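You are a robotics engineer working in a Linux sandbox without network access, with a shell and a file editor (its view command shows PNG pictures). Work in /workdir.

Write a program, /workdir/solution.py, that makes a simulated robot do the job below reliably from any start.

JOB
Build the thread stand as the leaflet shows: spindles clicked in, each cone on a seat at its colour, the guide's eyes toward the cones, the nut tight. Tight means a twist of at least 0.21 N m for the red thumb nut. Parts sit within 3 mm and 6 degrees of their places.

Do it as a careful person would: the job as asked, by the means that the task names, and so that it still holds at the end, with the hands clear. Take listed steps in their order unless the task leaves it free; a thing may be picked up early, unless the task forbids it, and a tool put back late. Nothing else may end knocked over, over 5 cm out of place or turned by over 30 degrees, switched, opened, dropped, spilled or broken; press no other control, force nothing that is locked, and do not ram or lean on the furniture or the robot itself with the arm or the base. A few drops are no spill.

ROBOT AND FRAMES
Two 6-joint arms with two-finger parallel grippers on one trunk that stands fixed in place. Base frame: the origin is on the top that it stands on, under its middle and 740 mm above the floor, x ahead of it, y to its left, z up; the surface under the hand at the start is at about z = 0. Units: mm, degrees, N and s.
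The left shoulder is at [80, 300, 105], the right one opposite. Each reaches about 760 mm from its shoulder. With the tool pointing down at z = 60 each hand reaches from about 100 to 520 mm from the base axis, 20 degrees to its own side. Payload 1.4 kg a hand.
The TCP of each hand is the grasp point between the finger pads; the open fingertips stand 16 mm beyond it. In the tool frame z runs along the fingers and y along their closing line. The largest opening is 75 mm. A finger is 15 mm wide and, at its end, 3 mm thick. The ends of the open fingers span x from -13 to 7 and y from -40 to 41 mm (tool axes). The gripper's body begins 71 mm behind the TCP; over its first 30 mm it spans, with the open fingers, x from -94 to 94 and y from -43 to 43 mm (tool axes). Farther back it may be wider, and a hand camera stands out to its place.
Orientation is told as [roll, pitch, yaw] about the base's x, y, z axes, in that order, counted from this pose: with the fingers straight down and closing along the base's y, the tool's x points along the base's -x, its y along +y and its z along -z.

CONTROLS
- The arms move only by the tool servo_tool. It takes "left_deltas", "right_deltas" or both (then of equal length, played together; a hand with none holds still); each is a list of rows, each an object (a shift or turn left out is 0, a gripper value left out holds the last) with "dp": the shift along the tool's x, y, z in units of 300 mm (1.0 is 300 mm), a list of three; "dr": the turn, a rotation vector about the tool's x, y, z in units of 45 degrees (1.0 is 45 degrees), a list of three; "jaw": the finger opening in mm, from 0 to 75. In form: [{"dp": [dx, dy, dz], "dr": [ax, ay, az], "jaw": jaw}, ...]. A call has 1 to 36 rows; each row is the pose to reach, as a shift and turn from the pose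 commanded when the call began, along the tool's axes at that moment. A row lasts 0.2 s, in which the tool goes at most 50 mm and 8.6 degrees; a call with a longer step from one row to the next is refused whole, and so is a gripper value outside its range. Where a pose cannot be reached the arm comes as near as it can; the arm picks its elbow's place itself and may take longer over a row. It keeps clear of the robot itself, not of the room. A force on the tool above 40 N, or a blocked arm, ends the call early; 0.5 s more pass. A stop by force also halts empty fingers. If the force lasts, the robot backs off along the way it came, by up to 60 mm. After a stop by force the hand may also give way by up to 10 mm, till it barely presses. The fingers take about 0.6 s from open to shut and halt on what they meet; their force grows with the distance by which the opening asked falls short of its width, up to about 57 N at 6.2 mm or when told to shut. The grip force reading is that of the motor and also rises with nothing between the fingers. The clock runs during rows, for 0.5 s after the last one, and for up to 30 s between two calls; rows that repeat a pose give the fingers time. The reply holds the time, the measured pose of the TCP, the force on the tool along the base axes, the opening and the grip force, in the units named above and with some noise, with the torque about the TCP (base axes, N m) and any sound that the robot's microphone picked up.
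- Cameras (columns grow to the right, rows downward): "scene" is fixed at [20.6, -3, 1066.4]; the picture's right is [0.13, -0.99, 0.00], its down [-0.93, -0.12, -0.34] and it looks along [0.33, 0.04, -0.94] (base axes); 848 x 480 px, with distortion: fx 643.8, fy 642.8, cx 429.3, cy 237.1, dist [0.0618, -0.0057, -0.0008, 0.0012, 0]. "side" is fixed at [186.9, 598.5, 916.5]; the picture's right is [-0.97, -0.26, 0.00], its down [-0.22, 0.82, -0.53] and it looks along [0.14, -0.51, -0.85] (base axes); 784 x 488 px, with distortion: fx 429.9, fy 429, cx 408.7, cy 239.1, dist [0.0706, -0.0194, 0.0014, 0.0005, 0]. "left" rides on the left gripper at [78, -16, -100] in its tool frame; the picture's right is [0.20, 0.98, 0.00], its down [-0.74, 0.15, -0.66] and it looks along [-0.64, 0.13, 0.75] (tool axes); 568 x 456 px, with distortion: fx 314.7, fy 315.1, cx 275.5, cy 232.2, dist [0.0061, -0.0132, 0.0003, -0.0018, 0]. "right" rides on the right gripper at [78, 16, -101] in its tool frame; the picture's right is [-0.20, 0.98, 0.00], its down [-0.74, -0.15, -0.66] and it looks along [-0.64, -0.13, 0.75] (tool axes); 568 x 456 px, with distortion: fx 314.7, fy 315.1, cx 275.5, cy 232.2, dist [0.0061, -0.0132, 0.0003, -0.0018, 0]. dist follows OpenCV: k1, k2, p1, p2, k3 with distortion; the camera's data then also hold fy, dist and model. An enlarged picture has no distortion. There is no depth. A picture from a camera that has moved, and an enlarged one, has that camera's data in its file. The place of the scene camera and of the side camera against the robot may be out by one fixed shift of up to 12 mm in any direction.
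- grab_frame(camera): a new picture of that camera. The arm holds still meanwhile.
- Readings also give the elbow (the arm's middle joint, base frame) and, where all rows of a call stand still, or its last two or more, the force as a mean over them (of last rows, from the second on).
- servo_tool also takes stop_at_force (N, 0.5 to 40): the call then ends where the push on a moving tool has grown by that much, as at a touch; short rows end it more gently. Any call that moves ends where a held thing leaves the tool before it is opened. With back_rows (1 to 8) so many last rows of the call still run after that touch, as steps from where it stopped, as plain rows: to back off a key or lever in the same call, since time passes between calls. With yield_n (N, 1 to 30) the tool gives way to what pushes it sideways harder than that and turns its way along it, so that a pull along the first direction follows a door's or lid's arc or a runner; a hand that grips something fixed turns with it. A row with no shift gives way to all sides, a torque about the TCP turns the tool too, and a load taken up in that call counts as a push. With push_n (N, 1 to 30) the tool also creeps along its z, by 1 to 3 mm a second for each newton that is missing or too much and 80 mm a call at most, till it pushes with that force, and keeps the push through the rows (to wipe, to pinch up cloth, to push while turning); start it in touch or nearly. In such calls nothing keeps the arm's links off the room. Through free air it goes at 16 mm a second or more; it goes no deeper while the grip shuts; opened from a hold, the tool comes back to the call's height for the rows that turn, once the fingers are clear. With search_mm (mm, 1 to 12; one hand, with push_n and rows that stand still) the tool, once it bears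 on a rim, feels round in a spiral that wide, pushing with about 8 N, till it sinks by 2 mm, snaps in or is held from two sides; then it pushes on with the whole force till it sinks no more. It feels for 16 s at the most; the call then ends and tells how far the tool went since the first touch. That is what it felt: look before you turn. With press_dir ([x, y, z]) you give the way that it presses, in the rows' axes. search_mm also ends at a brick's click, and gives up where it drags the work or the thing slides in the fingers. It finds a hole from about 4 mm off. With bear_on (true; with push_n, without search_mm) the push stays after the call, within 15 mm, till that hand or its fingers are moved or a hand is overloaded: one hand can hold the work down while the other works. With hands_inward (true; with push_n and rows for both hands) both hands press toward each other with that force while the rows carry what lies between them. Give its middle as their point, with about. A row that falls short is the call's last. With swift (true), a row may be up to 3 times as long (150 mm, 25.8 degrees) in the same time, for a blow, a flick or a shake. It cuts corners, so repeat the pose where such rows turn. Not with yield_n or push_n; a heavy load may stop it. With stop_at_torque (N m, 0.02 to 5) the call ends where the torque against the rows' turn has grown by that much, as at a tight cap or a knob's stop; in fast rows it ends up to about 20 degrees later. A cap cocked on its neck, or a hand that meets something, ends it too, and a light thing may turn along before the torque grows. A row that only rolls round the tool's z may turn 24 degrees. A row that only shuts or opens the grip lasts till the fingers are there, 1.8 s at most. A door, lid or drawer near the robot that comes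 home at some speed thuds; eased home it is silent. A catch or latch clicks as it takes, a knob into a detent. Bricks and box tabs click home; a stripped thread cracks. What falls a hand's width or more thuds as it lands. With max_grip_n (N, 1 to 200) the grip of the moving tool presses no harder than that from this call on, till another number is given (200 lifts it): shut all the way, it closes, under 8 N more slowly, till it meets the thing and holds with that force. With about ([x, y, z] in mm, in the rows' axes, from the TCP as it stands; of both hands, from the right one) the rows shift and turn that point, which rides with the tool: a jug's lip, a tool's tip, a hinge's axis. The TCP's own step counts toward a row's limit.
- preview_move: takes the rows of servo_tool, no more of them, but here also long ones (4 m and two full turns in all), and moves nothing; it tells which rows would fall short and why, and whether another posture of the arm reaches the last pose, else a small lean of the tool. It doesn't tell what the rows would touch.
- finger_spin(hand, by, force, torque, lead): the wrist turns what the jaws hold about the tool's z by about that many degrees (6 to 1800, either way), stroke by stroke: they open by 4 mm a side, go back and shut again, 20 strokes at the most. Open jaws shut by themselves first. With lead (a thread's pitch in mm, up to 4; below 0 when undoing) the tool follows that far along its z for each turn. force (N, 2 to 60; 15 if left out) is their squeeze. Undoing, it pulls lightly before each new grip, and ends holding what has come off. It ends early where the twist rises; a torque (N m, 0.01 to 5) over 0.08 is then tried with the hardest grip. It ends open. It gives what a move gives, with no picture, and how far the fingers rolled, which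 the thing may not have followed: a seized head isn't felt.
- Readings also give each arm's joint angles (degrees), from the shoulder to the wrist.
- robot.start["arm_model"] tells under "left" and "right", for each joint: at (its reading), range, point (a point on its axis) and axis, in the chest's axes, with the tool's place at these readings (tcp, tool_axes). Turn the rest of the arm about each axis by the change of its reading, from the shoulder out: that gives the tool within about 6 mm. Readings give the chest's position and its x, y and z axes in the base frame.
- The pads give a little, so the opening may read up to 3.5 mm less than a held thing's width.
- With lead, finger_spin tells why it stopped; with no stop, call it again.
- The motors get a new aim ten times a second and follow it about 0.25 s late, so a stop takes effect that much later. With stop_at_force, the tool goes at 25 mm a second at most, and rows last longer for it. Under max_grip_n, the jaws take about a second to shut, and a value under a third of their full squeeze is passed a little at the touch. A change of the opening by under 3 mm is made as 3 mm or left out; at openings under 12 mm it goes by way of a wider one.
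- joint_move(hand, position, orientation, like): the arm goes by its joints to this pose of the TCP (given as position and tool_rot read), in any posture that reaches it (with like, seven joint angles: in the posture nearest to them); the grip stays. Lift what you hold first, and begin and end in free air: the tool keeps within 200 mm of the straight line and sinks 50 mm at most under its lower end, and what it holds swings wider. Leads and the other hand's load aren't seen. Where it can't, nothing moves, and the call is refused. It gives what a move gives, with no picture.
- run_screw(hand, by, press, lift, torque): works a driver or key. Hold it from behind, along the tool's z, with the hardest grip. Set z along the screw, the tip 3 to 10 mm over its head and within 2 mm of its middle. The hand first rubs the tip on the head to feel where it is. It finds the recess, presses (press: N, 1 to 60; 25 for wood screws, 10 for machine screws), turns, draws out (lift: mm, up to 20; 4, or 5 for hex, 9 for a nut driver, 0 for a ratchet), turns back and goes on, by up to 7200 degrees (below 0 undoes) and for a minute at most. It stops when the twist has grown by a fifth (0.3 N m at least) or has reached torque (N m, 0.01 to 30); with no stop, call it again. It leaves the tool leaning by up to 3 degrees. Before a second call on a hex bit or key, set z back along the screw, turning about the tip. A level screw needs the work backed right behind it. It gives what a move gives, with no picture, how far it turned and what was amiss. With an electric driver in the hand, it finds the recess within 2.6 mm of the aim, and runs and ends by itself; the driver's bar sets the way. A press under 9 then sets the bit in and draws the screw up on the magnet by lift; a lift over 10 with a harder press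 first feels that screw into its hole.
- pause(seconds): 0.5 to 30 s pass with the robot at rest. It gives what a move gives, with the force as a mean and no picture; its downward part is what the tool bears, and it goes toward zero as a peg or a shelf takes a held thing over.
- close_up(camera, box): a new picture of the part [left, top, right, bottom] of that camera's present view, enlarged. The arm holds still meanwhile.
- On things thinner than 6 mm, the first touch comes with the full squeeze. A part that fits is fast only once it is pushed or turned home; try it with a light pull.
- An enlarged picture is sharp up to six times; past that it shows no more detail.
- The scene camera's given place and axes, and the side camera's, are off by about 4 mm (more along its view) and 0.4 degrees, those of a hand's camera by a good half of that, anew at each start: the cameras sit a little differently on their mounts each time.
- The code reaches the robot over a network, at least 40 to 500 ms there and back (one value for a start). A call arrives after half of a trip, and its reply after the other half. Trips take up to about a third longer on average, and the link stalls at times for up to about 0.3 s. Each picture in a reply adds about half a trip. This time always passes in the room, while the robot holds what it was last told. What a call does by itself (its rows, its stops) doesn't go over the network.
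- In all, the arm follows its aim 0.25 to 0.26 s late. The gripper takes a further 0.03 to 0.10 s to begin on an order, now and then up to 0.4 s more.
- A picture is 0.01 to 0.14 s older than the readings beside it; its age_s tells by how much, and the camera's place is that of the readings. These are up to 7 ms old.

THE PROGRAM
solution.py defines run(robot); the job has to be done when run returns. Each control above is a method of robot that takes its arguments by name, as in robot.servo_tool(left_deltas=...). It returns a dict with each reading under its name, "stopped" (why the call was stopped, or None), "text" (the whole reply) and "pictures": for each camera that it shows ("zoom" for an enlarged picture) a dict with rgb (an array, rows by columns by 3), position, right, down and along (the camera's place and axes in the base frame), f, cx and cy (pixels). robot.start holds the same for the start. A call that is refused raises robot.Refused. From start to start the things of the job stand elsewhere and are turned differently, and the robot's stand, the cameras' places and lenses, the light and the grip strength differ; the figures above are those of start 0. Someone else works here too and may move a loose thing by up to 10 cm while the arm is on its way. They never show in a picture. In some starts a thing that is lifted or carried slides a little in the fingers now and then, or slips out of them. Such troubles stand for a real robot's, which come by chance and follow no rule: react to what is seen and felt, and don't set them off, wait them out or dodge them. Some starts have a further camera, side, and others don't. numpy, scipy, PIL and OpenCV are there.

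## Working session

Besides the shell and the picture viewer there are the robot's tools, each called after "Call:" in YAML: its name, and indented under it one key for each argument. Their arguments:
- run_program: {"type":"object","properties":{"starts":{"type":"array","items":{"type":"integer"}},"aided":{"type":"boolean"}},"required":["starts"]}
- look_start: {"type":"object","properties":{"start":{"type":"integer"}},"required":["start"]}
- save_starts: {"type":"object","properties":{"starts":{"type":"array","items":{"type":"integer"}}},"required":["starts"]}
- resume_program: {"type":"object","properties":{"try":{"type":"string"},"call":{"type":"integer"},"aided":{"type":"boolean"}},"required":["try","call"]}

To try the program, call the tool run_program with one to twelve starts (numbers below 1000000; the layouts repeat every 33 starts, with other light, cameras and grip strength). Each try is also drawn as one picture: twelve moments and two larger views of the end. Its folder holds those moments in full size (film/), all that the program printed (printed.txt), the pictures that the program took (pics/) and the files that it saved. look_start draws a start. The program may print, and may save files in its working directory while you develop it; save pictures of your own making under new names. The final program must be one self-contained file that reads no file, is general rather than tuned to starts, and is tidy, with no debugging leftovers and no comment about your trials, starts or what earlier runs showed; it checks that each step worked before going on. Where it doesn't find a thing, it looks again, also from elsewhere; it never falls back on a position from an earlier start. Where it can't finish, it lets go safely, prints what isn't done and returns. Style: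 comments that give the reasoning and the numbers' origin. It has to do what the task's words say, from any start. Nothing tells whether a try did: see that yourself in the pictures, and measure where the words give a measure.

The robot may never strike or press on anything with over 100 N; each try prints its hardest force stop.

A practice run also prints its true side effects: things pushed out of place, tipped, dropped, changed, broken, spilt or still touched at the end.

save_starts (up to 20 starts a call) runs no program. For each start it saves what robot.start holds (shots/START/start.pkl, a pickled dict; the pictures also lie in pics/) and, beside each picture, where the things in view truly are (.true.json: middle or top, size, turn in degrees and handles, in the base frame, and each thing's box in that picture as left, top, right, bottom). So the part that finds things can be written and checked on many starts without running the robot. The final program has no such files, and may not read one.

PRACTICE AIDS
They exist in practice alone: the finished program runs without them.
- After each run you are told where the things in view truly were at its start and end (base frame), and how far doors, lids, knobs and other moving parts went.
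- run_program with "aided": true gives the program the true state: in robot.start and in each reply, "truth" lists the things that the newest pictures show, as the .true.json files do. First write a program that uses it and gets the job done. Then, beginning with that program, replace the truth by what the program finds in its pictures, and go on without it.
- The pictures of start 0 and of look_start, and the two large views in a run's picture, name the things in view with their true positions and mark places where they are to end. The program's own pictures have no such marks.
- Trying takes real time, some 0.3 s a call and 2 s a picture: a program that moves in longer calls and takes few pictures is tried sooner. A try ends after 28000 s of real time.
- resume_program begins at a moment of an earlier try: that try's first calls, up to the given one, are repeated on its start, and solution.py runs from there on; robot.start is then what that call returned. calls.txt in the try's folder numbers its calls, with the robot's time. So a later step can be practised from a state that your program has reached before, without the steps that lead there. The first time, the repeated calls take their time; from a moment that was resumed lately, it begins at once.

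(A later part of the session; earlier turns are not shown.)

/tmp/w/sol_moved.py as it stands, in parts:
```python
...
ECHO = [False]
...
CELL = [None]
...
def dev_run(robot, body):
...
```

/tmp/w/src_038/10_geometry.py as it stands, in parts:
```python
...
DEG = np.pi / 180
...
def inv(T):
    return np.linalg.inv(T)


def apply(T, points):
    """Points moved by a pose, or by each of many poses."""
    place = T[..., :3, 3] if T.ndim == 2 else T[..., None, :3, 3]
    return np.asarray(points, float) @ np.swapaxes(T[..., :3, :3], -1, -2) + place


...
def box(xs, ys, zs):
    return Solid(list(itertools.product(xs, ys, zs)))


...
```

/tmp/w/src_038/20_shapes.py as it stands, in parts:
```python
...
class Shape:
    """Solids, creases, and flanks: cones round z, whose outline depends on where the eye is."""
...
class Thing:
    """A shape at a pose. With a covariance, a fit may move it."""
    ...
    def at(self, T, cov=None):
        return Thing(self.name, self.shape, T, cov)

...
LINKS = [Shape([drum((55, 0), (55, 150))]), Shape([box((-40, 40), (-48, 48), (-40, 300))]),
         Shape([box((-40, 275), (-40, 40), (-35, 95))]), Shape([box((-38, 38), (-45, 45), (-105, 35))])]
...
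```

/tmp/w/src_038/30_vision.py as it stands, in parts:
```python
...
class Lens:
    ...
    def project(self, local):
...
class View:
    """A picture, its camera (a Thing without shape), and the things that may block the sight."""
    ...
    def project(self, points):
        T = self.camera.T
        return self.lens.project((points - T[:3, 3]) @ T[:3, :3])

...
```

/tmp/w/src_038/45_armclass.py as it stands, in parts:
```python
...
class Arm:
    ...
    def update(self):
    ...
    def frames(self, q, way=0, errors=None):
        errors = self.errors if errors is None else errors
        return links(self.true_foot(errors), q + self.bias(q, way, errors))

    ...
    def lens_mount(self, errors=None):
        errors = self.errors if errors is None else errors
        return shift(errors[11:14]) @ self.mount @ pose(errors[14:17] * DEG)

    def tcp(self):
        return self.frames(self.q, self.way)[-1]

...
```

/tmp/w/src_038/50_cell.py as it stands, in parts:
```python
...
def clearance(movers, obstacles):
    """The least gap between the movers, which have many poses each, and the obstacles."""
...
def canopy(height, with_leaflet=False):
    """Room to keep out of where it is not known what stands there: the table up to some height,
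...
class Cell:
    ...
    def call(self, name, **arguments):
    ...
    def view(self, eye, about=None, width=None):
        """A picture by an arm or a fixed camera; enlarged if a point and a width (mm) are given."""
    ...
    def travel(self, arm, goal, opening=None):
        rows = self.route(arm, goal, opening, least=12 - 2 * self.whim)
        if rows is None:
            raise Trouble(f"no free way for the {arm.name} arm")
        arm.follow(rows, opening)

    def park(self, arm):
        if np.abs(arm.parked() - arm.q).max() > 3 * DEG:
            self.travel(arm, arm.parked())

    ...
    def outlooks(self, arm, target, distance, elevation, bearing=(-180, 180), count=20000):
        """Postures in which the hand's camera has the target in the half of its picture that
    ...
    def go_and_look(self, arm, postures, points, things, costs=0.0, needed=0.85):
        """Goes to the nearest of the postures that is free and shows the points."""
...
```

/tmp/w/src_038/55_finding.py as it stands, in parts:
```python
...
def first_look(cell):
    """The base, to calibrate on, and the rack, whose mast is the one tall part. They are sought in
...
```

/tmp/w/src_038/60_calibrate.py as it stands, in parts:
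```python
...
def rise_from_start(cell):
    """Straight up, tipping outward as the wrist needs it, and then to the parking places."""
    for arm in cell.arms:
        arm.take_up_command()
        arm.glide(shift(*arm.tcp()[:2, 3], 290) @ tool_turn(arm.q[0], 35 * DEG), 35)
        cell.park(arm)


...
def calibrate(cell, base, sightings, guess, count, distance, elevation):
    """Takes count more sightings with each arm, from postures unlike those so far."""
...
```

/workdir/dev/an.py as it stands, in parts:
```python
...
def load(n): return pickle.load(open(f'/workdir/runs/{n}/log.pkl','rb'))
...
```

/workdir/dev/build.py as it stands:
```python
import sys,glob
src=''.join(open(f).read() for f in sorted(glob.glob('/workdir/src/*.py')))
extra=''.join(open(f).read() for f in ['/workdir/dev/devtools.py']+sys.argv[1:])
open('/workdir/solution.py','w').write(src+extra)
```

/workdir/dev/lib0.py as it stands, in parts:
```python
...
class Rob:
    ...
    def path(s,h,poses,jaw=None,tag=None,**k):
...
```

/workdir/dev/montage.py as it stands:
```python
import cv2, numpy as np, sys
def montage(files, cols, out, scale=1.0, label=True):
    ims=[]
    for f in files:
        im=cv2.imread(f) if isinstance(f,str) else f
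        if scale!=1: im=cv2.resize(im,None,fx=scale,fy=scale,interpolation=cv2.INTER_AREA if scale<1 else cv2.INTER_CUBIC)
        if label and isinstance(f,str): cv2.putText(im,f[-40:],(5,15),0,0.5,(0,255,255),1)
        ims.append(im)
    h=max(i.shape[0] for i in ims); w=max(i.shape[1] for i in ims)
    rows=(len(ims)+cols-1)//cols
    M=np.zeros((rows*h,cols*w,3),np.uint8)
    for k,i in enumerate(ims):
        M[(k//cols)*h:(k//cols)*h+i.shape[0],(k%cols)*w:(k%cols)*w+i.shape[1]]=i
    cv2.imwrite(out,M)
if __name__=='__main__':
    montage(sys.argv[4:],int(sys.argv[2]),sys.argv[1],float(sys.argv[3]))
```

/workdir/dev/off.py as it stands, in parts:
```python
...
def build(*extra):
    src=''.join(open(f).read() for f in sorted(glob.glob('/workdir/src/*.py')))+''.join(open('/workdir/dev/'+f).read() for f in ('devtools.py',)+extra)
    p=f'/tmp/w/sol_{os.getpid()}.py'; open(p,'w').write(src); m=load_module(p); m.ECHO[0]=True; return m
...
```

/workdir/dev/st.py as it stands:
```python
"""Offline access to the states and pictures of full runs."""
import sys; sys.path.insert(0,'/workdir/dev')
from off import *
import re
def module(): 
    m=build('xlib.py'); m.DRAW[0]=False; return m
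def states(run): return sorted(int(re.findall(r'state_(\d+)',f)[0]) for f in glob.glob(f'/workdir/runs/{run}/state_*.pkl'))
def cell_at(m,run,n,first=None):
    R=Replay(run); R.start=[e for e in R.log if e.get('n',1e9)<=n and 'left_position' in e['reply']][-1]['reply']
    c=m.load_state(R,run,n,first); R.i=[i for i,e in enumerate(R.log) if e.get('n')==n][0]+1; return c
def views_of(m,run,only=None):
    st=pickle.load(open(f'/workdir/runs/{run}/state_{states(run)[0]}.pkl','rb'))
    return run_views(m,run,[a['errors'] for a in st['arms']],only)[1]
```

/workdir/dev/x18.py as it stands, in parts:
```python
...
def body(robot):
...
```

```bash
cd /workdir; sed -n 160,190p runs/038_start65/notes.txt | cut -c1-200; echo; sed -n 236,250p runs/033_start80/notes.txt | cut -c1-200; echo; sed -n 362,372p runs/038_start61/notes.txt | cut -c1-200
cat > /tmp/w/h2.py <<'E'
import sys; sys.path.insert(0,'/workdir/dev')
from st import *
m=module(); m.ECHO[0]=False; DEG=m.DEG; np.set_printoptions(precision=1,suppress=True)
m.FAR=120.
for run,ns in (('038_start65',(277,278,283,289,290)),('038_start61',(642,643,644,645)),('033_start80',(356,357,358))):
    L=pickle.load(open(f'runs/{run}/log.pkl','rb'))
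    n0=max(s for s in states(run) if s<=ns[0])
    try: c=cell_at(m,run,n0)
    except Exception as e: print(run,e); continue
    print('==',run,n0)
    for e in L['log']:
        if e.get('n') in ns and 'left_position' in e['reply']:
            c.reply=e['reply']; [a.update() for a in c.arms]
            l,r=c.arms; print(e['n'],'L',l.q/DEG,'R',r.q/DEG, r.tcp()[:3,3], 'elbow',e['reply']['right_elbow'])
            for k,a in enumerate(r.body()[3:6]):
                g=sorted((round(float(m.clearance([a.at(a.T[None])],[b])[0])),b.name) for b in c.things+c.fixtures+l.body())
                print('     ',('wrist','fore','upper')[k],g[:3])
E
python3 /tmp/w/h2.py
```

```text
[260] enter [-0.12 -0.66 -5.2 ] [-0.2  0.1  1.9]
[261] press 10 rot[ 0.07 -0.14 -0.04] mm[-0.31  0.13 -0.47] [ 0.  -0.5 11.3]
[262] press 14 rot[ 0.24 -0.21 -0.01] mm[-0.07  0.41 -1.3 ] [-2.4 -2.7 14.6]
[263] press 18 rot[ 0.44 -0.33  0.04] mm[ 0.25  1.35 -2.36] [-2.3 -3.4 17.1]
[264]    | heard: snap
[264] press 22 rot[-0.15  0.01  0.05] mm[-1.62 -1.6  -8.09] [-2.7 -5.2 21.5]
[269] hyp <spindle [257.9  68.    6.5] lean 0.2 yaw 97.1 sup 0.92/110> <spindle [257.8  67.8   7.1] lean 1.1 yaw 97.1 sup 0.95/115> 0.60
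[269] measure <spindle [257.9  68.    6.5] lean 0.2 yaw 97.1 sup 0.92/110> <base [244.9  -6.    0.2] lean 0.1 yaw 97.1 sup 0.89/211> rot[-0.09  0.05  0.  ] mm[ 0.03 -0.13  0.05] ov_023.jpg
[271] STATE spindle clock 602
[271] PLAN seat 2.25 [('right', 25, 10)]
[274] inspect <seat [ 396.1 -390.5    0.6] lean 0.0 yaw 0.1 sup 0.88/128> rot[-0.    0.01  0.  ] mm[-0. -0.  0.] rot[-0.09  0.16  0.01] mm[0.11 0.58 0.15] 129 ov_024.jpg
[276] inspect <seat [ 396.2 -390.5    0.6] lean 0.0 yaw 0.1 sup 0.84/118> rot[-0.01 -0.02  0.  ] mm[0. 0. 0.] rot[-0.11  0.09  0.01] mm[ 0.36 -0.17  0.14] 118 ov_025.jpg
[278]    | the right forearm leant on something, up to 7 N
[279]    | the right forearm leant on something, up to 7 N
[280]    | the right forearm leant on something, up to 7 N
[281]    | the right forearm leant on something, up to 7 N
[282]    | the right forearm leant on something, up to 7 N
[283]    | the right forearm leant on something, up to 7 N
[284]    | the right forearm leant on something, up to 8 N
[285]    | the right forearm leant on something, up to 8 N
[286]    | the right forearm leant on something, up to 8 N
[286] at grip rot[-1.67 -5.77 -0.06] mm[21.76 -6.3   9.97]
[287]    | the right forearm leant on something, up to 7 N
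[287] shut 0.00 43.4 rot[-1.65 -5.71 -0.06] mm[21.66 -6.24  9.82]
[288]    | the right forearm leant on something, up to 7 N
[289]    | the right forearm leant on something, up to 7 N
[289] TROUBLE the seat was missed by the fingers  File "solution.py", line 2521, in persist
    return step(cell, *arguments)
  File "solution.py", line 2673, in fit_part
    install(cell, fetch(cell, part, site), site)
                  ~~~~~^^^^^^^^^^^^^^^^^^

    arm.glide(T, 12)
    ~~~~~~~~~^^^^^^^
  File "solution.py", line 869, in glide
    self.follow(self.line_to(T, pace), jaw)
    ~~~~~~~~~~~^^^^^^^^^^^^^^^^^^^^^^^^^^^^
  File "solution.py", line 852, in follow
    self.send(aims + aims[-1:], jaw, **options)
    ~~~~~~~~~^^^^^^^^^^^^^^^^^^^^^^^^^^^^^^^^^^
  File "solution.py", line 827, in send
    raise Stopped(f"the {self.name} arm stopped: {stopped}")
<run_path>.Stopped: the left arm stopped: out of reach

[357]    | the right upper arm leant on something, up to 9 N
[358] PLAN seat 3.30 [('left', 25, 40)]
[360] inspect <seat [ 158.6 -297.1   -0.4] lean 0.1 yaw 1.0 sup 0.94/134> rot[-0.02 -0.01  0.  ] mm[-0.61 -0.04  0.28] ov_044.jpg

[632] STATE mast clock 1345
[632] PLAN bar 5.24 [('right', 20, 25)]
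[635] inspect <bar [560.5 -23.2   0.5] lean 0.5 yaw -89.5 sup 0.88/223> rot[0.01 0.15 0.01] mm[-0.01 -0.01 -0.01] rot[0.16 0.94 0.36] mm[-0.36  1.69 -1.51] 223 ov_073.jpg
[637] inspect <bar [560.5 -23.2   0.5] lean 0.2 yaw -89.5 sup 0.82/189> rot[ 0.01  0.24 -0.01] mm[-0.02 -0.01 -0.01] rot[0.2  1.09 0.17] mm[ 1.4  -0.22 -2.3 ] 190 ov_074.jpg
[641] at grip rot[-0.19  0.45 -0.09] mm[-0.79 -0.11 -0.11]
[642] shut 19.20 53.9 rot[-0.1   0.4  -0.14] mm[-0.26  0.29  0.04]
[643]    | the right upper arm leant on something, up to 19 N
[643] lifted 19.20 [-14.9  -5.2  -3. ]
[644]    | the right upper arm leant on something, up to 12 N
[649] work <bar [ 299.9 -205.6  212.1] lean 1.0 yaw 163.5 sup 0.85/318> <mast [ 304.2 -206.     6. ] lean 0.5 yaw 164.1 sup 0.91/107> rot[ 0.81 -0.36  0.01] mm[-0.47  0.6  -0.35] rot[0.51 0.08 0.55] m
[653] lined up rot[0.42 0.44 0.28] mm[-0.23  0.36 -0.82]
== 038_start65 271
277 L [50.9 -8.1 67.3 78.5 -1.4  1.4] R [-15.   18.8 101.4  50.7  12.5  56.2] [ 412.1 -394.3   39.9] elbow [162.0, -327.0, 355.2]
      wrist [(27, 'mast'), (120, 'bar'), (120, 'base')]
      fore [(77, 'mast'), (120, 'bar'), (120, 'base')]
      upper [(41, 'seat'), (65, 'table'), (90, 'base')]
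278 L [50.9 -8.1 67.3 78.5 -1.4  1.4] R [-15.1  18.8 102.   49.1  12.2  56.4] [ 415.6 -395.4   37.7] elbow [162.0, -327.0, 355.2]
      wrist [(26, 'mast'), (120, 'bar'), (120, 'base')]
      fore [(74, 'mast'), (120, 'bar'), (120, 'base')]
      upper [(41, 'seat'), (65, 'table'), (90, 'base')]
283 L [50.9 -8.1 67.3 78.5 -1.4  1.4] R [-14.9  19.  102.   48.7  12.3  56.2] [ 417.2 -395.6   37.1] elbow [162.0, -327.0, 355.2]
      wrist [(25, 'mast'), (120, 'bar'), (120, 'base')]
      fore [(73, 'mast'), (120, 'bar'), (120, 'base')]
      upper [(41, 'seat'), (65, 'table'), (91, 'base')]
289 L [51.  -8.1 67.2 78.5 -1.4  1.4] R [-13.   16.1  91.2  68.8  12.5  58.2] [ 392.5 -377.1   98.6] elbow [150.9, -321.2, 358.9]
      wrist [(68, 'mast'), (120, 'bar'), (120, 'base')]
      fore [(76, 'mast'), (120, 'bar'), (120, 'base')]
      upper [(41, 'seat'), (66, 'table'), (91, 'base')]
290 L [51.  -8.1 67.2 78.5 -1.4  1.4] R [-13.   16.1  91.2  68.9  12.6  58.2] [ 392.1 -376.9   98.8] elbow [150.9, -321.2, 358.9]
      wrist [(68, 'mast'), (120, 'bar'), (120, 'base')]
      fore [(76, 'mast'), (120, 'bar'), (120, 'base')]
      upper [(41, 'seat'), (66, 'table'), (91, 'base')]
== 038_start61 632
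642 L [51.2 -7.7 66.4 78.9  0.9  1.6] R [ 25.   53.4  50.4  53.3 -22.4 -64.4] [558.7 -45.   19.3] elbow [270.0, -202.0, 263.0]
      wrist [(70, 'teal cone'), (89, 'leaflet'), (94, 'spindle')]
      fore [(19, 'mast'), (50, 'teal cone'), (56, 'pink cone')]
      upper [(34, 'mast'), (59, 'purple cone'), (59, 'table')]
643 L [51.3 -7.7 66.4 78.9  0.9  1.6] R [ 25.2  53.5  35.9  66.2 -22.3 -64.6] [557.4 -44.9  83.3] elbow [269.8, -201.1, 262.3]
      wrist [(83, 'teal cone'), (120, 'bar'), (120, 'base')]
      fore [(22, 'mast'), (94, 'purple cone'), (94, 'yellow cone')]
      upper [(34, 'mast'), (59, 'purple cone'), (59, 'table')]
644 L [51.3 -7.8 66.5 78.9  0.9  1.6] R [28.5 -2.7 72.3 84.8  6.2 20.1] [ 312.1 -175.5  267.1] elbow [65.9, -295.8, 369.0]
      wrist [(120, 'bar'), (120, 'base'), (120, 'black cone')]
      fore [(120, 'bar'), (120, 'base'), (120, 'black cone')]
      upper [(63, 'base'), (73, 'table'), (120, 'bar')]
645 L [51.3 -7.8 66.5 78.9  0.9  1.6] R [ 29.6 -13.5  90.3  82.   14.   43.2] [ 278.  -199.6  231.1] elbow [23.9, -320.0, 362.0]
      wrist [(120, 'bar'), (120, 'base'), (120, 'black cone')]
      fore [(120, 'bar'), (120, 'base'), (120, 'black cone')]
      upper [(58, 'base'), (66, 'table'), (120, 'bar')]
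== 033_start80 347
356 L [-77.9  48.5  59.6  32.5   6.8   6.3] R [-49.7  -7.2  66.6  79.9   0.2   2.4] [ 244.4 -523.1  328. ] elbow [52.0, -290.0, 366.9]
      wrist [(120, 'bar'), (120, 'base'), (120, 'black cone')]
      fore [(49, 'link'), (58, 'link'), (98, 'hand')]
      upper [(-8, 'hand'), (31, 'link'), (38, 'seat')]
357 L [-77.3  48.5  59.6  32.4   6.    6.3] R [-49.7  -7.2  66.7  79.9   0.2   2.4] [ 244.3 -523.1  328. ] elbow [52.0, -290.0, 366.9]
      wrist [(120, 'bar'), (120, 'base'), (120, 'black cone')]
      fore [(52, 'link'), (58, 'link'), (100, 'hand')]
      upper [(-4, 'hand'), (34, 'link'), (38, 'seat')]
358 L [-76.7  38.8  68.9  33.    6.9   6.8] R [-49.7  -7.2  66.7  79.9   0.2   2.4] [ 244.3 -523.1  328. ] elbow [52.0, -290.0, 366.9]
      wrist [(120, 'bar'), (120, 'base'), (120, 'black cone')]
      fore [(57, 'link'), (59, 'link'), (75, 'hand')]
      upper [(7, 'hand'), (38, 'seat'), (41, 'link')]
```

```bash
cd /workdir; cat > /tmp/w/h3.py <<'E'
import sys; sys.path.insert(0,'/workdir/dev')
from st import *
m=module(); m.ECHO[0]=False; DEG=m.DEG; np.set_printoptions(precision=1,suppress=True)
m.FAR=120.
for run,ns in (('038_start65',(277,278,283,288)),('038_start61',(642,643,))):
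    L=pickle.load(open(f'runs/{run}/log.pkl','rb'))
    n0=max(s for s in states(run) if s<=ns[0])
    c=cell_at(m,run,n0)
    print('==',run,n0, [a.errors[:17] for a in c.arms][1])
    mast=[t for t in c.things if t.name=='mast'][0]; print(mast.T[:3,3])
    for e in L['log']:
        if e.get('n') in ns and 'left_position' in e['reply']:
            c.reply=e['reply']; [a.update() for a in c.arms]
            l,r=c.arms; fr=r.frames(r.q,r.way)
            top=m.apply(mast.T,np.array([(0,0,193.),(0,0,165)]))
            print(e['n'],e['reply']['right_contact_force'])
            for j in (1,2,3,4,5,6): print('    frame',j,*m.apply(m.inv(fr[j]),top))
E
python3 /tmp/w/h3.py; ls runs/038_start61 | head -30; ls runs/038_start61/film; cat dev/devtools.py | head -80
```

```text
== 038_start65 271 [-1.   0.7 -0.7 -0.4 -3.6  2.3  0.4 -6.2 -0.5 -0.3 -1.2 -2.3  0.7  0.1  0.2  0.   0. ]
[ 485.3 -413.3    7. ]
277 [-0.4, 0.5, 2.9]
    frame 1 [367.8  13.5 224.5] [376.7  13.5 197.9]
    frame 2 [368.3  13.5  33.8] [382.4  13.5   9.5]
    frame 3 [ 78.3  13.5 -98.9] [  73.6   13.5 -126.5]
    frame 4 [ 78.3  17.2 -22.5] [ 73.6  21.4 -49.8]
    frame 5 [ 26.3  75.7 -22.5] [ 20.3  73.9 -49.8]
    frame 6 [ -70.3   75.7 -143.8] [ -64.3   73.9 -116.5]
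278 [2.3, -0.8, 5.6]
    frame 1 [367.6  14.1 224.6] [376.6  14.1 198.1]
    frame 2 [367.8  14.1  37.6] [382.1  14.1  13.5]
    frame 3 [ 77.7  14.1 -97.7] [  72.5   14.1 -125.3]
    frame 4 [ 77.7  17.5 -21.3] [ 72.5  21.7 -48.5]
    frame 5 [ 25.4  75.5 -21.3] [ 19.2  73.2 -48.5]
    frame 6 [ -69.4   75.5 -145. ] [ -63.2   73.2 -117.8]
283 [-2.2, -0.4, 4.3]
    frame 1 [367.1  13.7 225.6] [376.1  13.7 199.1]
    frame 2 [367.1  13.7  38.3] [381.4  13.7  14.2]
    frame 3 [ 76.9  13.7 -97.3] [  71.6   13.7 -124.8]
    frame 4 [ 76.9  17.1 -21. ] [ 71.6  21.2 -48.2]
    frame 5 [ 25.5  74.5 -21. ] [ 19.2  72.2 -48.2]
    frame 6 [ -69.5   74.5 -145.3] [ -63.2   72.2 -118.1]
288 [-0.8, -0.3, 3.9]
    frame 1 [367.1  13.6 225.6] [376.1  13.6 199. ]
    frame 2 [367.   13.6  39.1] [381.4  13.6  15.1]
    frame 3 [ 76.8  13.6 -97.1] [  71.5   13.6 -124.6]
    frame 4 [ 76.8  17.  -20.7] [ 71.5  21.1 -47.9]
    frame 5 [ 25.5  74.4 -20.7] [ 19.1  72.  -47.9]
    frame 6 [ -69.5   74.4 -145.6] [ -63.1   72.  -118.4]
== 038_start61 632 [ 0.6  0.5 -1.   4.4  2.7  0.9 18.5  2.2 -6.9 -0.3 -1.1  1.2 -1.4 -0.7  0.   0.2  0.2]
[ 302.  -204.5    5.8]
642 [0.0, -1.1, 0.4]
    frame 1 [ 52.6 -15.8 239.1] [ 75.  -15.4 222.5]
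    frame 2 [ 24.3 -15.8 -52.8] [ 30.8 -15.4 -80. ]
    frame 3 [-246.9  -15.8   22.1] [-255.9  -15.4   -4.4]
    frame 4 [-246.9   17.4   95.8] [-255.9    8.8   70.7]
    frame 5 [-94.5 228.7  95.8] [-106.2  233.    70.7]
    frame 6 [  50.5  228.7 -262.1] [  62.2  233.  -237. ]
643 [-14.9, -5.2, -3.0]
    frame 1 [ 52.1 -15.8 239.2] [ 74.6 -15.4 222.6]
    frame 2 [ 10.1 -15.8 -56.8] [  9.7 -15.4 -84.8]
    frame 3 [-260.3  -15.8  -32.2] [-270.1  -15.4  -58.4]
    frame 4 [-260.3   -0.9   44.7] [-270.1   -9.3   19.8]
    frame 5 [-116.2  233.    44.7] [-128.   238.    19.8]
    frame 6 [  72.2  233.  -211. ] [  84.   238.  -186.1]
calls.txt
film
film.png
log.pkl
notes.txt
ov
ov_001.jpg
ov_002.jpg
ov_003.jpg
ov_004.jpg
ov_005.jpg
ov_006.jpg
ov_007.jpg
ov_008.jpg
ov_009.jpg
ov_010.jpg
ov_011.jpg
ov_012.jpg
ov_013.jpg
ov_014.jpg
ov_015.jpg
ov_016.jpg
ov_017.jpg
ov_018.jpg
ov_019.jpg
ov_020.jpg
ov_021.jpg
ov_022.jpg
ov_023.jpg
ov_024.jpg
00_0s.png
01_54s.png
02_109s.png
03_198s.png
04_329s.png
05_453s.png
06_698s.png
07_919s.png
08_1131s.png
09_1398s.png
10_1634s.png
11_1918s.png


# ---- development only ----
import os, pickle, time, traceback
np.set_printoptions(precision=2, suppress=True, linewidth=200)
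class Spy:
    def __init__(s, robot):
        s.r = robot; s.start = robot.start; s.Refused = robot.Refused; s.log = []; s.n = 0; s.clock = 0
    def __getattr__(s, name):
        def f(**k):
            t = time.time()
            try: r = getattr(s.r, name)(**k)
            except s.Refused as e:
                s.log.append(dict(name=name, args=k, refused=str(e))); raise
            s.n += 1; s.clock = r.get('clock', s.clock)
            lite = dict(r); lite['pictures'] = {c: {a: b for a, b in p.items() if a != 'rgb'} for c, p in r.get('pictures', {}).items()}
            s.log.append(dict(name=name, args=k, reply=lite, n=s.n, dt=time.time() - t))
            for l in r['text'].split('\n'):
                if l and name not in ('close_up', 'grab_frame') and not l.startswith(('clock', 'left_', 'right_', 'chest', 'left joints', 'right joints', 'truth')): say('   |', l[:200])
            if r.get('truth') and r.get('pictures'): say('   truth', *[f"{t['name'].split()[-1]} {np.round(t['centre'], 1)} yaw {t.get('yaw', 0):.1f};" for t in r['truth'] if t['name'].split()[-1] in WATCHED])
            return r
        return f
WATCHED = ('nut', 'bar', 'mast', 'base')
SPY = None; NOTE_N = [0]; LINES = []; DRAW = [True]
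def say(*a):
    LINES.append(f'[{SPY.n if SPY else 0}] ' + ' '.join(str(x) for x in a))
    if ECHO[0]: print(LINES[-1])
ECHO = [False]
def overlay(view, things, others=()):
    im = np.ascontiguousarray(np.clip(view.image, 0, 255).astype(np.uint8)[..., ::-1])
    for t in things:
        pts, px, nr, col = view.outline(t, [*things, *others])
        if not len(pts): continue
        sc = view.scale(pts.mean(0)); off = view.find_edges(px, nr, col, 1.5 + 0.15 * sc)
        for p, o in zip(px, off):
            cv2.circle(im, (int(round(p[0] * 8)), int(round(p[1] * 8))), 8, (0, 255, 0) if abs(o) < 0.8 + 0.15 * sc else (0, 0, 255), -1, cv2.LINE_AA, 3)
    return im
def note(*a):
    out = []; views = things = None
    for x in a:
        if isinstance(x, list) and x and isinstance(x[0], View): views = x
        elif isinstance(x, list) and x and isinstance(x[0], Thing):
            things = x; out += [f'<{t.name} {t.T[:3, 3].round(1)} lean {lean_of(t.T) / DEG:.1f} yaw {yaw_of(t.T) / DEG:.1f} sup {getattr(t, "support", -1):.2f}/{getattr(t, "seen", -1)}>' for t in x]
        elif isinstance(x, np.ndarray) and x.shape == (6,) and np.abs(x[:3]).max() < 0.5: out.append(f'rot{(x[:3] / DEG).round(2)} mm{x[3:].round(2)}')
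        elif isinstance(x, (float, np.floating)): out.append(f'{x:.2f}')
        else: out.append(x)
    if views and things and DRAW[0]:
        NOTE_N[0] += 1; os.makedirs('ov', exist_ok=True)
        ims = [overlay(v, things, [t for t in CELL[0].things if all(np.abs(t.T - u.T).max() > 8 or t.shape is not u.shape for u in things)] if CELL[0] else ()) for v in views]; H = max(i.shape[0] for i in ims)
        name = f'ov_{NOTE_N[0]:03d}.jpg'
        cv2.imwrite(name, np.hstack([np.pad(i, ((0, H - i.shape[0]), (0, 2), (0, 0))) for i in ims]), [1, 85]); out.append(name)
    say(*out)
CELL = [None]
def truth_things(start):
    return start.get('truth', [])
def dev_run(robot, body):
    global SPY
    SPY = Spy(robot); t0 = time.time(); c0 = time.process_time()
    try: body(SPY)
    except Exception:
        say(traceback.format_exc()); print(traceback.format_exc()[-900:])
    finally:
        start = dict(robot.start)
        pickle.dump(dict(start=start, log=SPY.log), open('log.pkl', 'wb'))
        open('notes.txt', 'w').write('\n'.join(LINES) + '\n')
        print(f'calls {SPY.n} clock {SPY.clock:.0f} real {time.time() - t0:.0f} cpu {time.process_time() - c0:.0f}')
```

```bash
cd /workdir; cat dev/x18.py | head -60; cat dev/xlib.py | head -70; sed -n 1,75p src/30_vision.py
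```

```text
import re
def body(robot):
    global FAR
    cell = CELL[0] = Cell(robot); DRAW[0] = False
    rise_from_start(cell); out = []; rng = np.random.default_rng(3); t0 = time.time()
    for arm in cell.arms: cell.park(arm)
    def parts(arm, q, jaw):
        fr = links(arm.foot, q)
        return [Thing("hand", hand_shape(jaw), fr[-1]), Thing("camera", CAMERA_CASE, fr[-1] @ arm.mount), Thing("bracket", BRACKET, fr[-1]), *(Thing("link", LINKS[j], fr[j]) for j in (3, 2, 1))]
    def sample(arm, low, high, n=400):
        T = np.tile(np.eye(4), (n, 1, 1)); T[:, :3, :3] = Rotation.from_quat(rng.normal(size=(n, 4))).as_matrix(); T[:, :3, 3] = rng.uniform(low, high, (n, 3))
        q = solve_joints(arm.foot, T); return q[joint_room(q) > 8]
    for turn_ in range(14):
        still, arm = cell.arms[turn_ % 2], cell.arms[1 - turn_ % 2]
        cell.park(arm); sj = int(rng.choice([74, 74, 10, 40]))
        for q in cell.free(still, sample(still, (200, -100, 250), (400, 100, 350), 2000)):
            rows = cell.route(still, q, sj, tries=3)
            if rows is not None: still.follow(rows, sj); break
        fixed = parts(still, still.q, sj); got = 0; t1 = time.time()
        for goal in sample(arm, (150, -200, 60), (480, 250, 400), 4000):
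            if got >= 45 or time.time() - t1 > 60: break
            jaw = int(rng.choice([10, 40, 74])); line = np.linspace(arm.aim, goal, 40)
            FAR = 100.; gaps = clearance(parts(arm, line, jaw)[:5], fixed); FAR = 45.
            if gaps.min() > 5 or gaps[0] < 95: continue
            a, b = np.argmax(gaps < 95) - 1, np.argmax(gaps <= 5); b = min(b + 1, 39)
            qs = np.vstack([np.linspace(arm.aim, line[a], 7)[1:], np.linspace(line[a], line[b], 31)[1:]])
            rows = [{"dp": (T[:3, 3] / 300).tolist(), "dr": (Rotation.from_matrix(T[:3, :3]).as_rotvec() / (45 * DEG)).tolist(), "jaw": jaw}
                    for T in inv(links(arm.foot, arm.aim)[-1]) @ links(arm.foot, qs)[-1]]
            try: text = robot.r.preview_move(**{arm.name + "_deltas": rows})['text']
            except robot.Refused as e: continue
            out.append((arm.name, qs, jaw, still.q, sj, text)); got += 1
    pickle.dump((out, {a.name: (a.foot, a.mount) for a in cell.arms}), open('prev.pkl', 'wb')); print(len(out))
def run(robot): dev_run(robot, body)
def from_truth(t):
    shape = {'thread stand base': BASE, 'grey cone seat': SEAT, 'square mast': MAST, 'thread guide bar': BAR, 'steel spindle': SPINDLE}.get(t['name'], CONE if 'cone' in t['name'] else NUT)
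    name = {BASE: 'base', SEAT: 'seat', MAST: 'mast', BAR: 'bar', SPINDLE: 'spindle', NUT: 'nut'}.get(shape, t['name'].split()[0] + ' cone')
    T = level(*t['centre'][:2], t['foot_top_z'][0], t['yaw'] * DEG)
    if shape is BAR: T = T @ shift(0, 12.7, 0)
    return Thing(name, shape, T)
def truth_world(truth, leaflet=(566, 83, -94.5), nut=None):
    things = [from_truth(t) for t in truth if 'spindle' not in t['name']]
    things.sort(key=lambda t: t.name != 'base')
    mast = [t for t in things if t.name == 'mast'][0]; x, y = mast.T[:2, 3]
    things += [Thing('spindle', SPINDLE, level(x, y + 42 * k, 9)) for k in range(5, 0, -1)]
    things.append(Thing('rack', RACK, level(x, y + 105, 0, -90 * DEG)))
    things.append(Thing('leaflet', LEAFLET, level(*leaflet[:2], 0, leaflet[2] * DEG)))
    if nut and not [t for t in things if t.name == 'nut']: things.append(Thing('nut', NUT, level(*nut)))
    return things
def save_state(cell, name):
    idx = lambda t: None if t is None else cell.things.index(t)
    st = dict(n=SPY.n, tables=cell.tables, colours=getattr(cell, 'colours', None), things=[(t.name, t.T, t.site and (idx(t.site.target), t.site.pose, t.site.depth)) for t in cell.things],
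              arms=[dict(errors=a.errors, aim=a.aim, way=a.way, mount=a.mount, in_hand=a.in_hand, hold=a.hold, held=idx(a.held)) for a in cell.arms])
    pickle.dump(st, open(f'state_{SPY.n}.pkl', 'wb')); say('STATE', name, f'clock {SPY.clock:.0f}')
def checkpoint(cell, name): save_state(cell, name)
def shape_named(n): return CONE if 'cone' in n else dict(base=BASE, seat=SEAT, mast=MAST, bar=BAR, spindle=SPINDLE, nut=NUT, rack=RACK, rest=REST, leaflet=LEAFLET)[n]
def load_state(robot, run, n, first=None):
    st = pickle.load(open(f'/workdir/runs/{run}/state_{n}.pkl', 'rb')); first = pickle.load(open(f'/workdir/runs/{first or run}/log.pkl', 'rb'))['start']
    now = robot.start; robot.start = first; cell = CELL[0] = Cell(robot); cell.reply = now; cell.unknown = []; robot.n = n
    cell.things = [Thing(n, shape_named(n), T) for n, T, _ in st['things']]; cell.tables = st['tables']; cell.colours = st['colours']
    for t, (_, _, s) in zip(cell.things, st['things']): t.site = s and Site(cell.things[s[0]], *s[1:])
    for a, s in zip(cell.arms, st['arms']):
        a.q = solve_joints(a.foot, a.read_pose()); h = s.pop('held'); a.__dict__.update(s); a.held = None if h is None else cell.things[h]
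    return cell
def named(cell, n): return [t for t in cell.things if t.name == n]


# ----------------------------------------------------------------------------------------------
# Vision: shapes are laid over the pictures and moved till their edges meet the pictures' edges.
# ----------------------------------------------------------------------------------------------
MATCH = 0.42  # the least share of an outline on edges; chance gives up to a third, a sharp picture 0.9
# A thin rod fits on any pair of straight edges, while bar and mast have edges of little contrast.
SURE = {SPINDLE: 0.6, CONE: 0.5, SEAT: 0.5, NUT: 0.5, MAST: MATCH, BAR: MATCH}


def camera_pose(picture):
    axes = np.stack([picture["right"], picture["down"], picture["along"]], 1)
    return pose(Rotation.from_matrix(axes).as_rotvec(), picture["position"])


class Lens:
    def __init__(self, picture):
        self.focal = np.array([picture["f"], picture.get("fy", picture["f"])])
        # cx and cy count from the picture's corner, array indices from the first pixel's middle.
        self.centre = np.array([picture["cx"], picture["cy"]]) - 0.5
        self.dist = picture.get("dist", np.zeros(5))
        self.size = np.array(picture["rgb"].shape[1::-1])

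    def project(self, local):
        depth = np.maximum(local[..., 2], 1e-3)
        x, y = np.clip(local[..., 0] / depth, -3, 3), np.clip(local[..., 1] / depth, -3, 3)
        k1, k2, p1, p2 = self.dist[:4]
        r2 = np.minimum(x * x + y * y, 2.5)
        gain = 1 + k1 * r2 + k2 * r2 * r2
        return np.stack([x * gain + 2 * p1 * x * y + p2 * (r2 + 2 * x * x),
                         y * gain + p1 * (r2 + 2 * y * y) + 2 * p2 * x * y], -1) * self.focal + self.centre

    def holds(self, pixels, border=3):
        return ((pixels > border) & (pixels < self.size - 1 - border)).all(-1)


class View:
    """A picture, its camera (a Thing without shape), and the things that may block the sight."""

    def __init__(self, picture, camera, blockers=()):
        self.lens, self.camera, self.blockers = Lens(picture), camera, list(blockers)
        self.image = cv2.GaussianBlur(picture["rgb"].astype(np.float32), (0, 0), 0.7)
        self.maps, self.ignored = {}, np.zeros(self.image.shape[:2], np.uint8)

    def project(self, points):
        T = self.camera.T
        return self.lens.project((points - T[:3, 3]) @ T[:3, :3])

    def scale(self, point):
        """Pixels to the mm at this point."""
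        T = self.camera.T
        return self.lens.focal[0] / max((point - T[:3, 3]) @ T[:3, 2], 30)

    def sample(self, pixels, image=None):
        pixels = pixels.astype(np.float32)
        return cv2.remap(self.image if image is None else image, pixels[..., 0], pixels[..., 1],
                         cv2.INTER_LINEAR, borderMode=cv2.BORDER_REPLICATE)

    def sees(self, points, others=()):
        pixels = self.project(points)
        seen = self.lens.holds(pixels) & (apply(inv(self.camera.T), points)[:, 2] > 0)
        seen[seen] = self.ignored[tuple(pixels[seen].astype(int).T[::-1])] == 0
        seen[seen] = ~hidden(points[seen], self.camera.T[:3, 3], [*self.blockers, *others])
        return seen

    def ignore(self, things, ignored=1):
        """Leaves out the pixels that show these things, and three more all round."""
        for thing in things:
            for solid in thing.shape.solids:
                hull = cv2.convexHull(self.project(apply(thing.T, solid.corners)).astype(np.int32))
                cv2.fillConvexPoly(self.ignored, hull, ignored)
                cv2.polylines(self.ignored, [hull], True, ignored, 7)

    def outline(self, thing, others=(), whole=False):
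        """The thing's visible edge samples: points, pixels, outward normals and inner colours."""
```

```bash
cd /workdir; cat > dev/x19.py <<'E'
def wire(view, im, thing, colour):
    for solid in thing.shape.solids:
        c = apply(thing.T, solid.corners)
        if len(c) == 8:
            L = solid.corners
            for i in range(8):
                for j in range(i):
                    if (np.abs(L[i] - L[j]) > 1e-6).sum() == 1:
                        p = view.project(np.linspace(c[i], c[j], 12)); cv2.polylines(im, [p.astype(np.int32)], False, colour, 1, cv2.LINE_AA)
def body(robot):
    cell = CELL[0] = Cell(robot); DRAW[0] = False
    rise_from_start(cell)
    for arm in cell.arms: cell.park(arm)
    base, rack = first_look(cell)
    guess, sightings = base.T, {arm: [] for arm in cell.arms}
    cell.things = [base]
    mast_room = Thing("rack", Shape([box((-170, 170), (-55, 55), (0, 205))]), rack.T)
    cell.unknown = [canopy(125, True), mast_room]
    calibrate(cell, base, sightings, guess, 4, (240, 450), (30, 88))
    left, right = cell.arms; out = []
    for arm in cell.arms: cell.park(arm)
    for q, targets in ((np.array([10, -15, 75, 75, 0, 0]), [(3, 90, 0), (3, 60, 20), (3, 120, -10), (2, 90, 0), (2, 90, 30)]), (np.array([65, -20, 75, 60, 30, 40]), [(3, 65, 0), (3, 100, 0), (3, 30, 0), (3, 65, 30)])):
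        cell.park(left); cell.travel(right, q * DEG)
        for j, bearing, el in targets:
            fr = right.frames(right.q, right.way); point = apply(fr[j], (0, 0, -50) if j == 3 else (20, 0, 0))
            ps = cell.outlooks(left, point, (280, 480), (el - 15, el + 15), (bearing - 12, bearing + 12), 60000)
            if len(ps) and cell.go_and_look(left, ps, point[None], [], needed=1.0) or True:
                pic = cell.call("grab_frame", camera="left")["pictures"]["left"]
                out.append((pic, left.tcp() @ left.lens_mount(), fr, len(ps)))
    pickle.dump(out, open('arm.pkl', 'wb'))
def run(robot): dev_run(robot, body)
E
python3 dev/build.py dev/xlib.py dev/x19.py; grep -n "def sight" -A8 src/50_cell.py | head -3
```

```text
199:    def sight(self, arm, q, points, things, farthest=np.inf):
200-        """Which of the points the arm's camera would see from this posture."""
201-        hand, _, _, *arm_links = arm.body(q)
```

```bash
cd /workdir; python3 - <<'E'
p='dev/x19.py'; s=open(p).read()
s=s.replace("cell.go_and_look(left, ps, point[None], [], needed=1.0)","cell.go_and_look(left, ps, (point + 110 * np.array([np.cos(bearing * DEG), np.sin(bearing * DEG), np.sin(el * DEG)]))[None], [], needed=1.0)")
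open(p,'w').write(s)
E
python3 dev/build.py dev/xlib.py dev/x19.py
```

```text
(no output)
```

Call:
run_program:
  starts: [0]

```text
start 0: the program ran to its end; ended at 152 s after 58 calls; force stops 0; side effects: none; picture: runs/040_start0/film.png
truly, at the start (base frame, mm): thread stand base middle [357.0, 2.0, 20.0], turned -89.0 degrees; grey cone seat middle [178.0, -227.0, 17.0], turned 94.0 degrees; teal thread cone middle [331.0, 472.0, 50.0], turned -114.0 degrees; grey cone seat middle [260.0, -235.0, 17.0], turned -137.0 degrees; pink thread cone middle [358.0, 299.0, 50.0], turned -67.0 degrees; grey cone seat middle [232.0, -405.0, 17.0], turned 169.0 degrees; yellow thread cone middle [191.0, 31.0, 50.0], turned 11.0 degrees; grey cone seat middle [435.0, -250.0, 17.0], turned 90.0 degrees; purple thread cone middle [332.0, 385.0, 50.0], turned 79.0 degrees; grey cone seat middle [328.0, -360.0, 17.0], turned 111.0 degrees; black thread cone middle [240.0, 336.0, 50.0], turned -149.0 degrees; square mast middle [485.0, -415.0, 104.0], turned -90.0 degrees; thread guide bar middle [487.0, 250.0, 20.0], turned -90.0 degrees; steel spindle middle [485.0, -205.0, 57.0], turned 90.0 degrees; steel spindle middle [485.0, -247.0, 57.0], turned 90.0 degrees; steel spindle middle [485.0, -289.0, 57.0], turned 90.0 degrees
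truly, at the end (base frame, mm): thread stand base middle [357.0, 2.0, 20.0], turned -89.0 degrees; grey cone seat middle [178.0, -227.0, 17.0], turned 94.0 degrees; teal thread cone middle [331.0, 472.0, 50.0], turned -114.0 degrees; grey cone seat middle [260.0, -235.0, 17.0], turned -137.0 degrees; pink thread cone middle [358.0, 299.0, 50.0], turned -67.0 degrees; grey cone seat middle [232.0, -405.0, 17.0], turned 169.0 degrees; yellow thread cone middle [191.0, 31.0, 50.0], turned 11.0 degrees; grey cone seat middle [435.0, -250.0, 17.0], turned 90.0 degrees; grey cone seat middle [328.0, -360.0, 17.0], turned 111.0 degrees; black thread cone middle [240.0, 336.0, 50.0], turned -149.0 degrees; square mast middle [485.0, -415.0, 104.0], turned -90.0 degrees; thread guide bar middle [487.0, 250.0, 20.0], turned -90.0 degrees; steel spindle middle [485.0, -205.0, 57.0], turned 90.0 degrees; steel spindle middle [485.0, -247.0, 57.0], turned 90.0 degrees; steel spindle middle [485.0, -289.0, 57.0], turned 90.0 degrees; steel spindle middle [485.0, -331.0, 57.0], turned 90.0 degrees
calls 58 clock 151 real 110 cpu 20
```

```bash
cd /workdir; cat > /tmp/w/h4.py <<'E'
import sys; sys.path.insert(0,'/workdir/dev')
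from off import *
m=build('xlib.py','x19.py'); import cv2
out=pickle.load(open('runs/040_start0/arm.pkl','rb')); ims=[]
for pic,T,fr,n in out:
    v=m.View(pic,m.Thing('c',None,T)); im=np.ascontiguousarray(pic['rgb'][...,::-1]).copy()
    for j,c in ((1,(255,0,0)),(2,(0,200,0)),(3,(0,0,255))): m.wire(v,im,m.Thing('l',m.LINKS[j],fr[j]),c)
    ims.append(im); print(n)
cv2.imwrite('/tmp/w/arm.png',np.vstack([np.hstack(ims[k:k+3]) for k in (0,3,6)]))
E
python3 /tmp/w/h4.py
```

```text
7630
1212
8804
12040
3326
929
689
574
51
```

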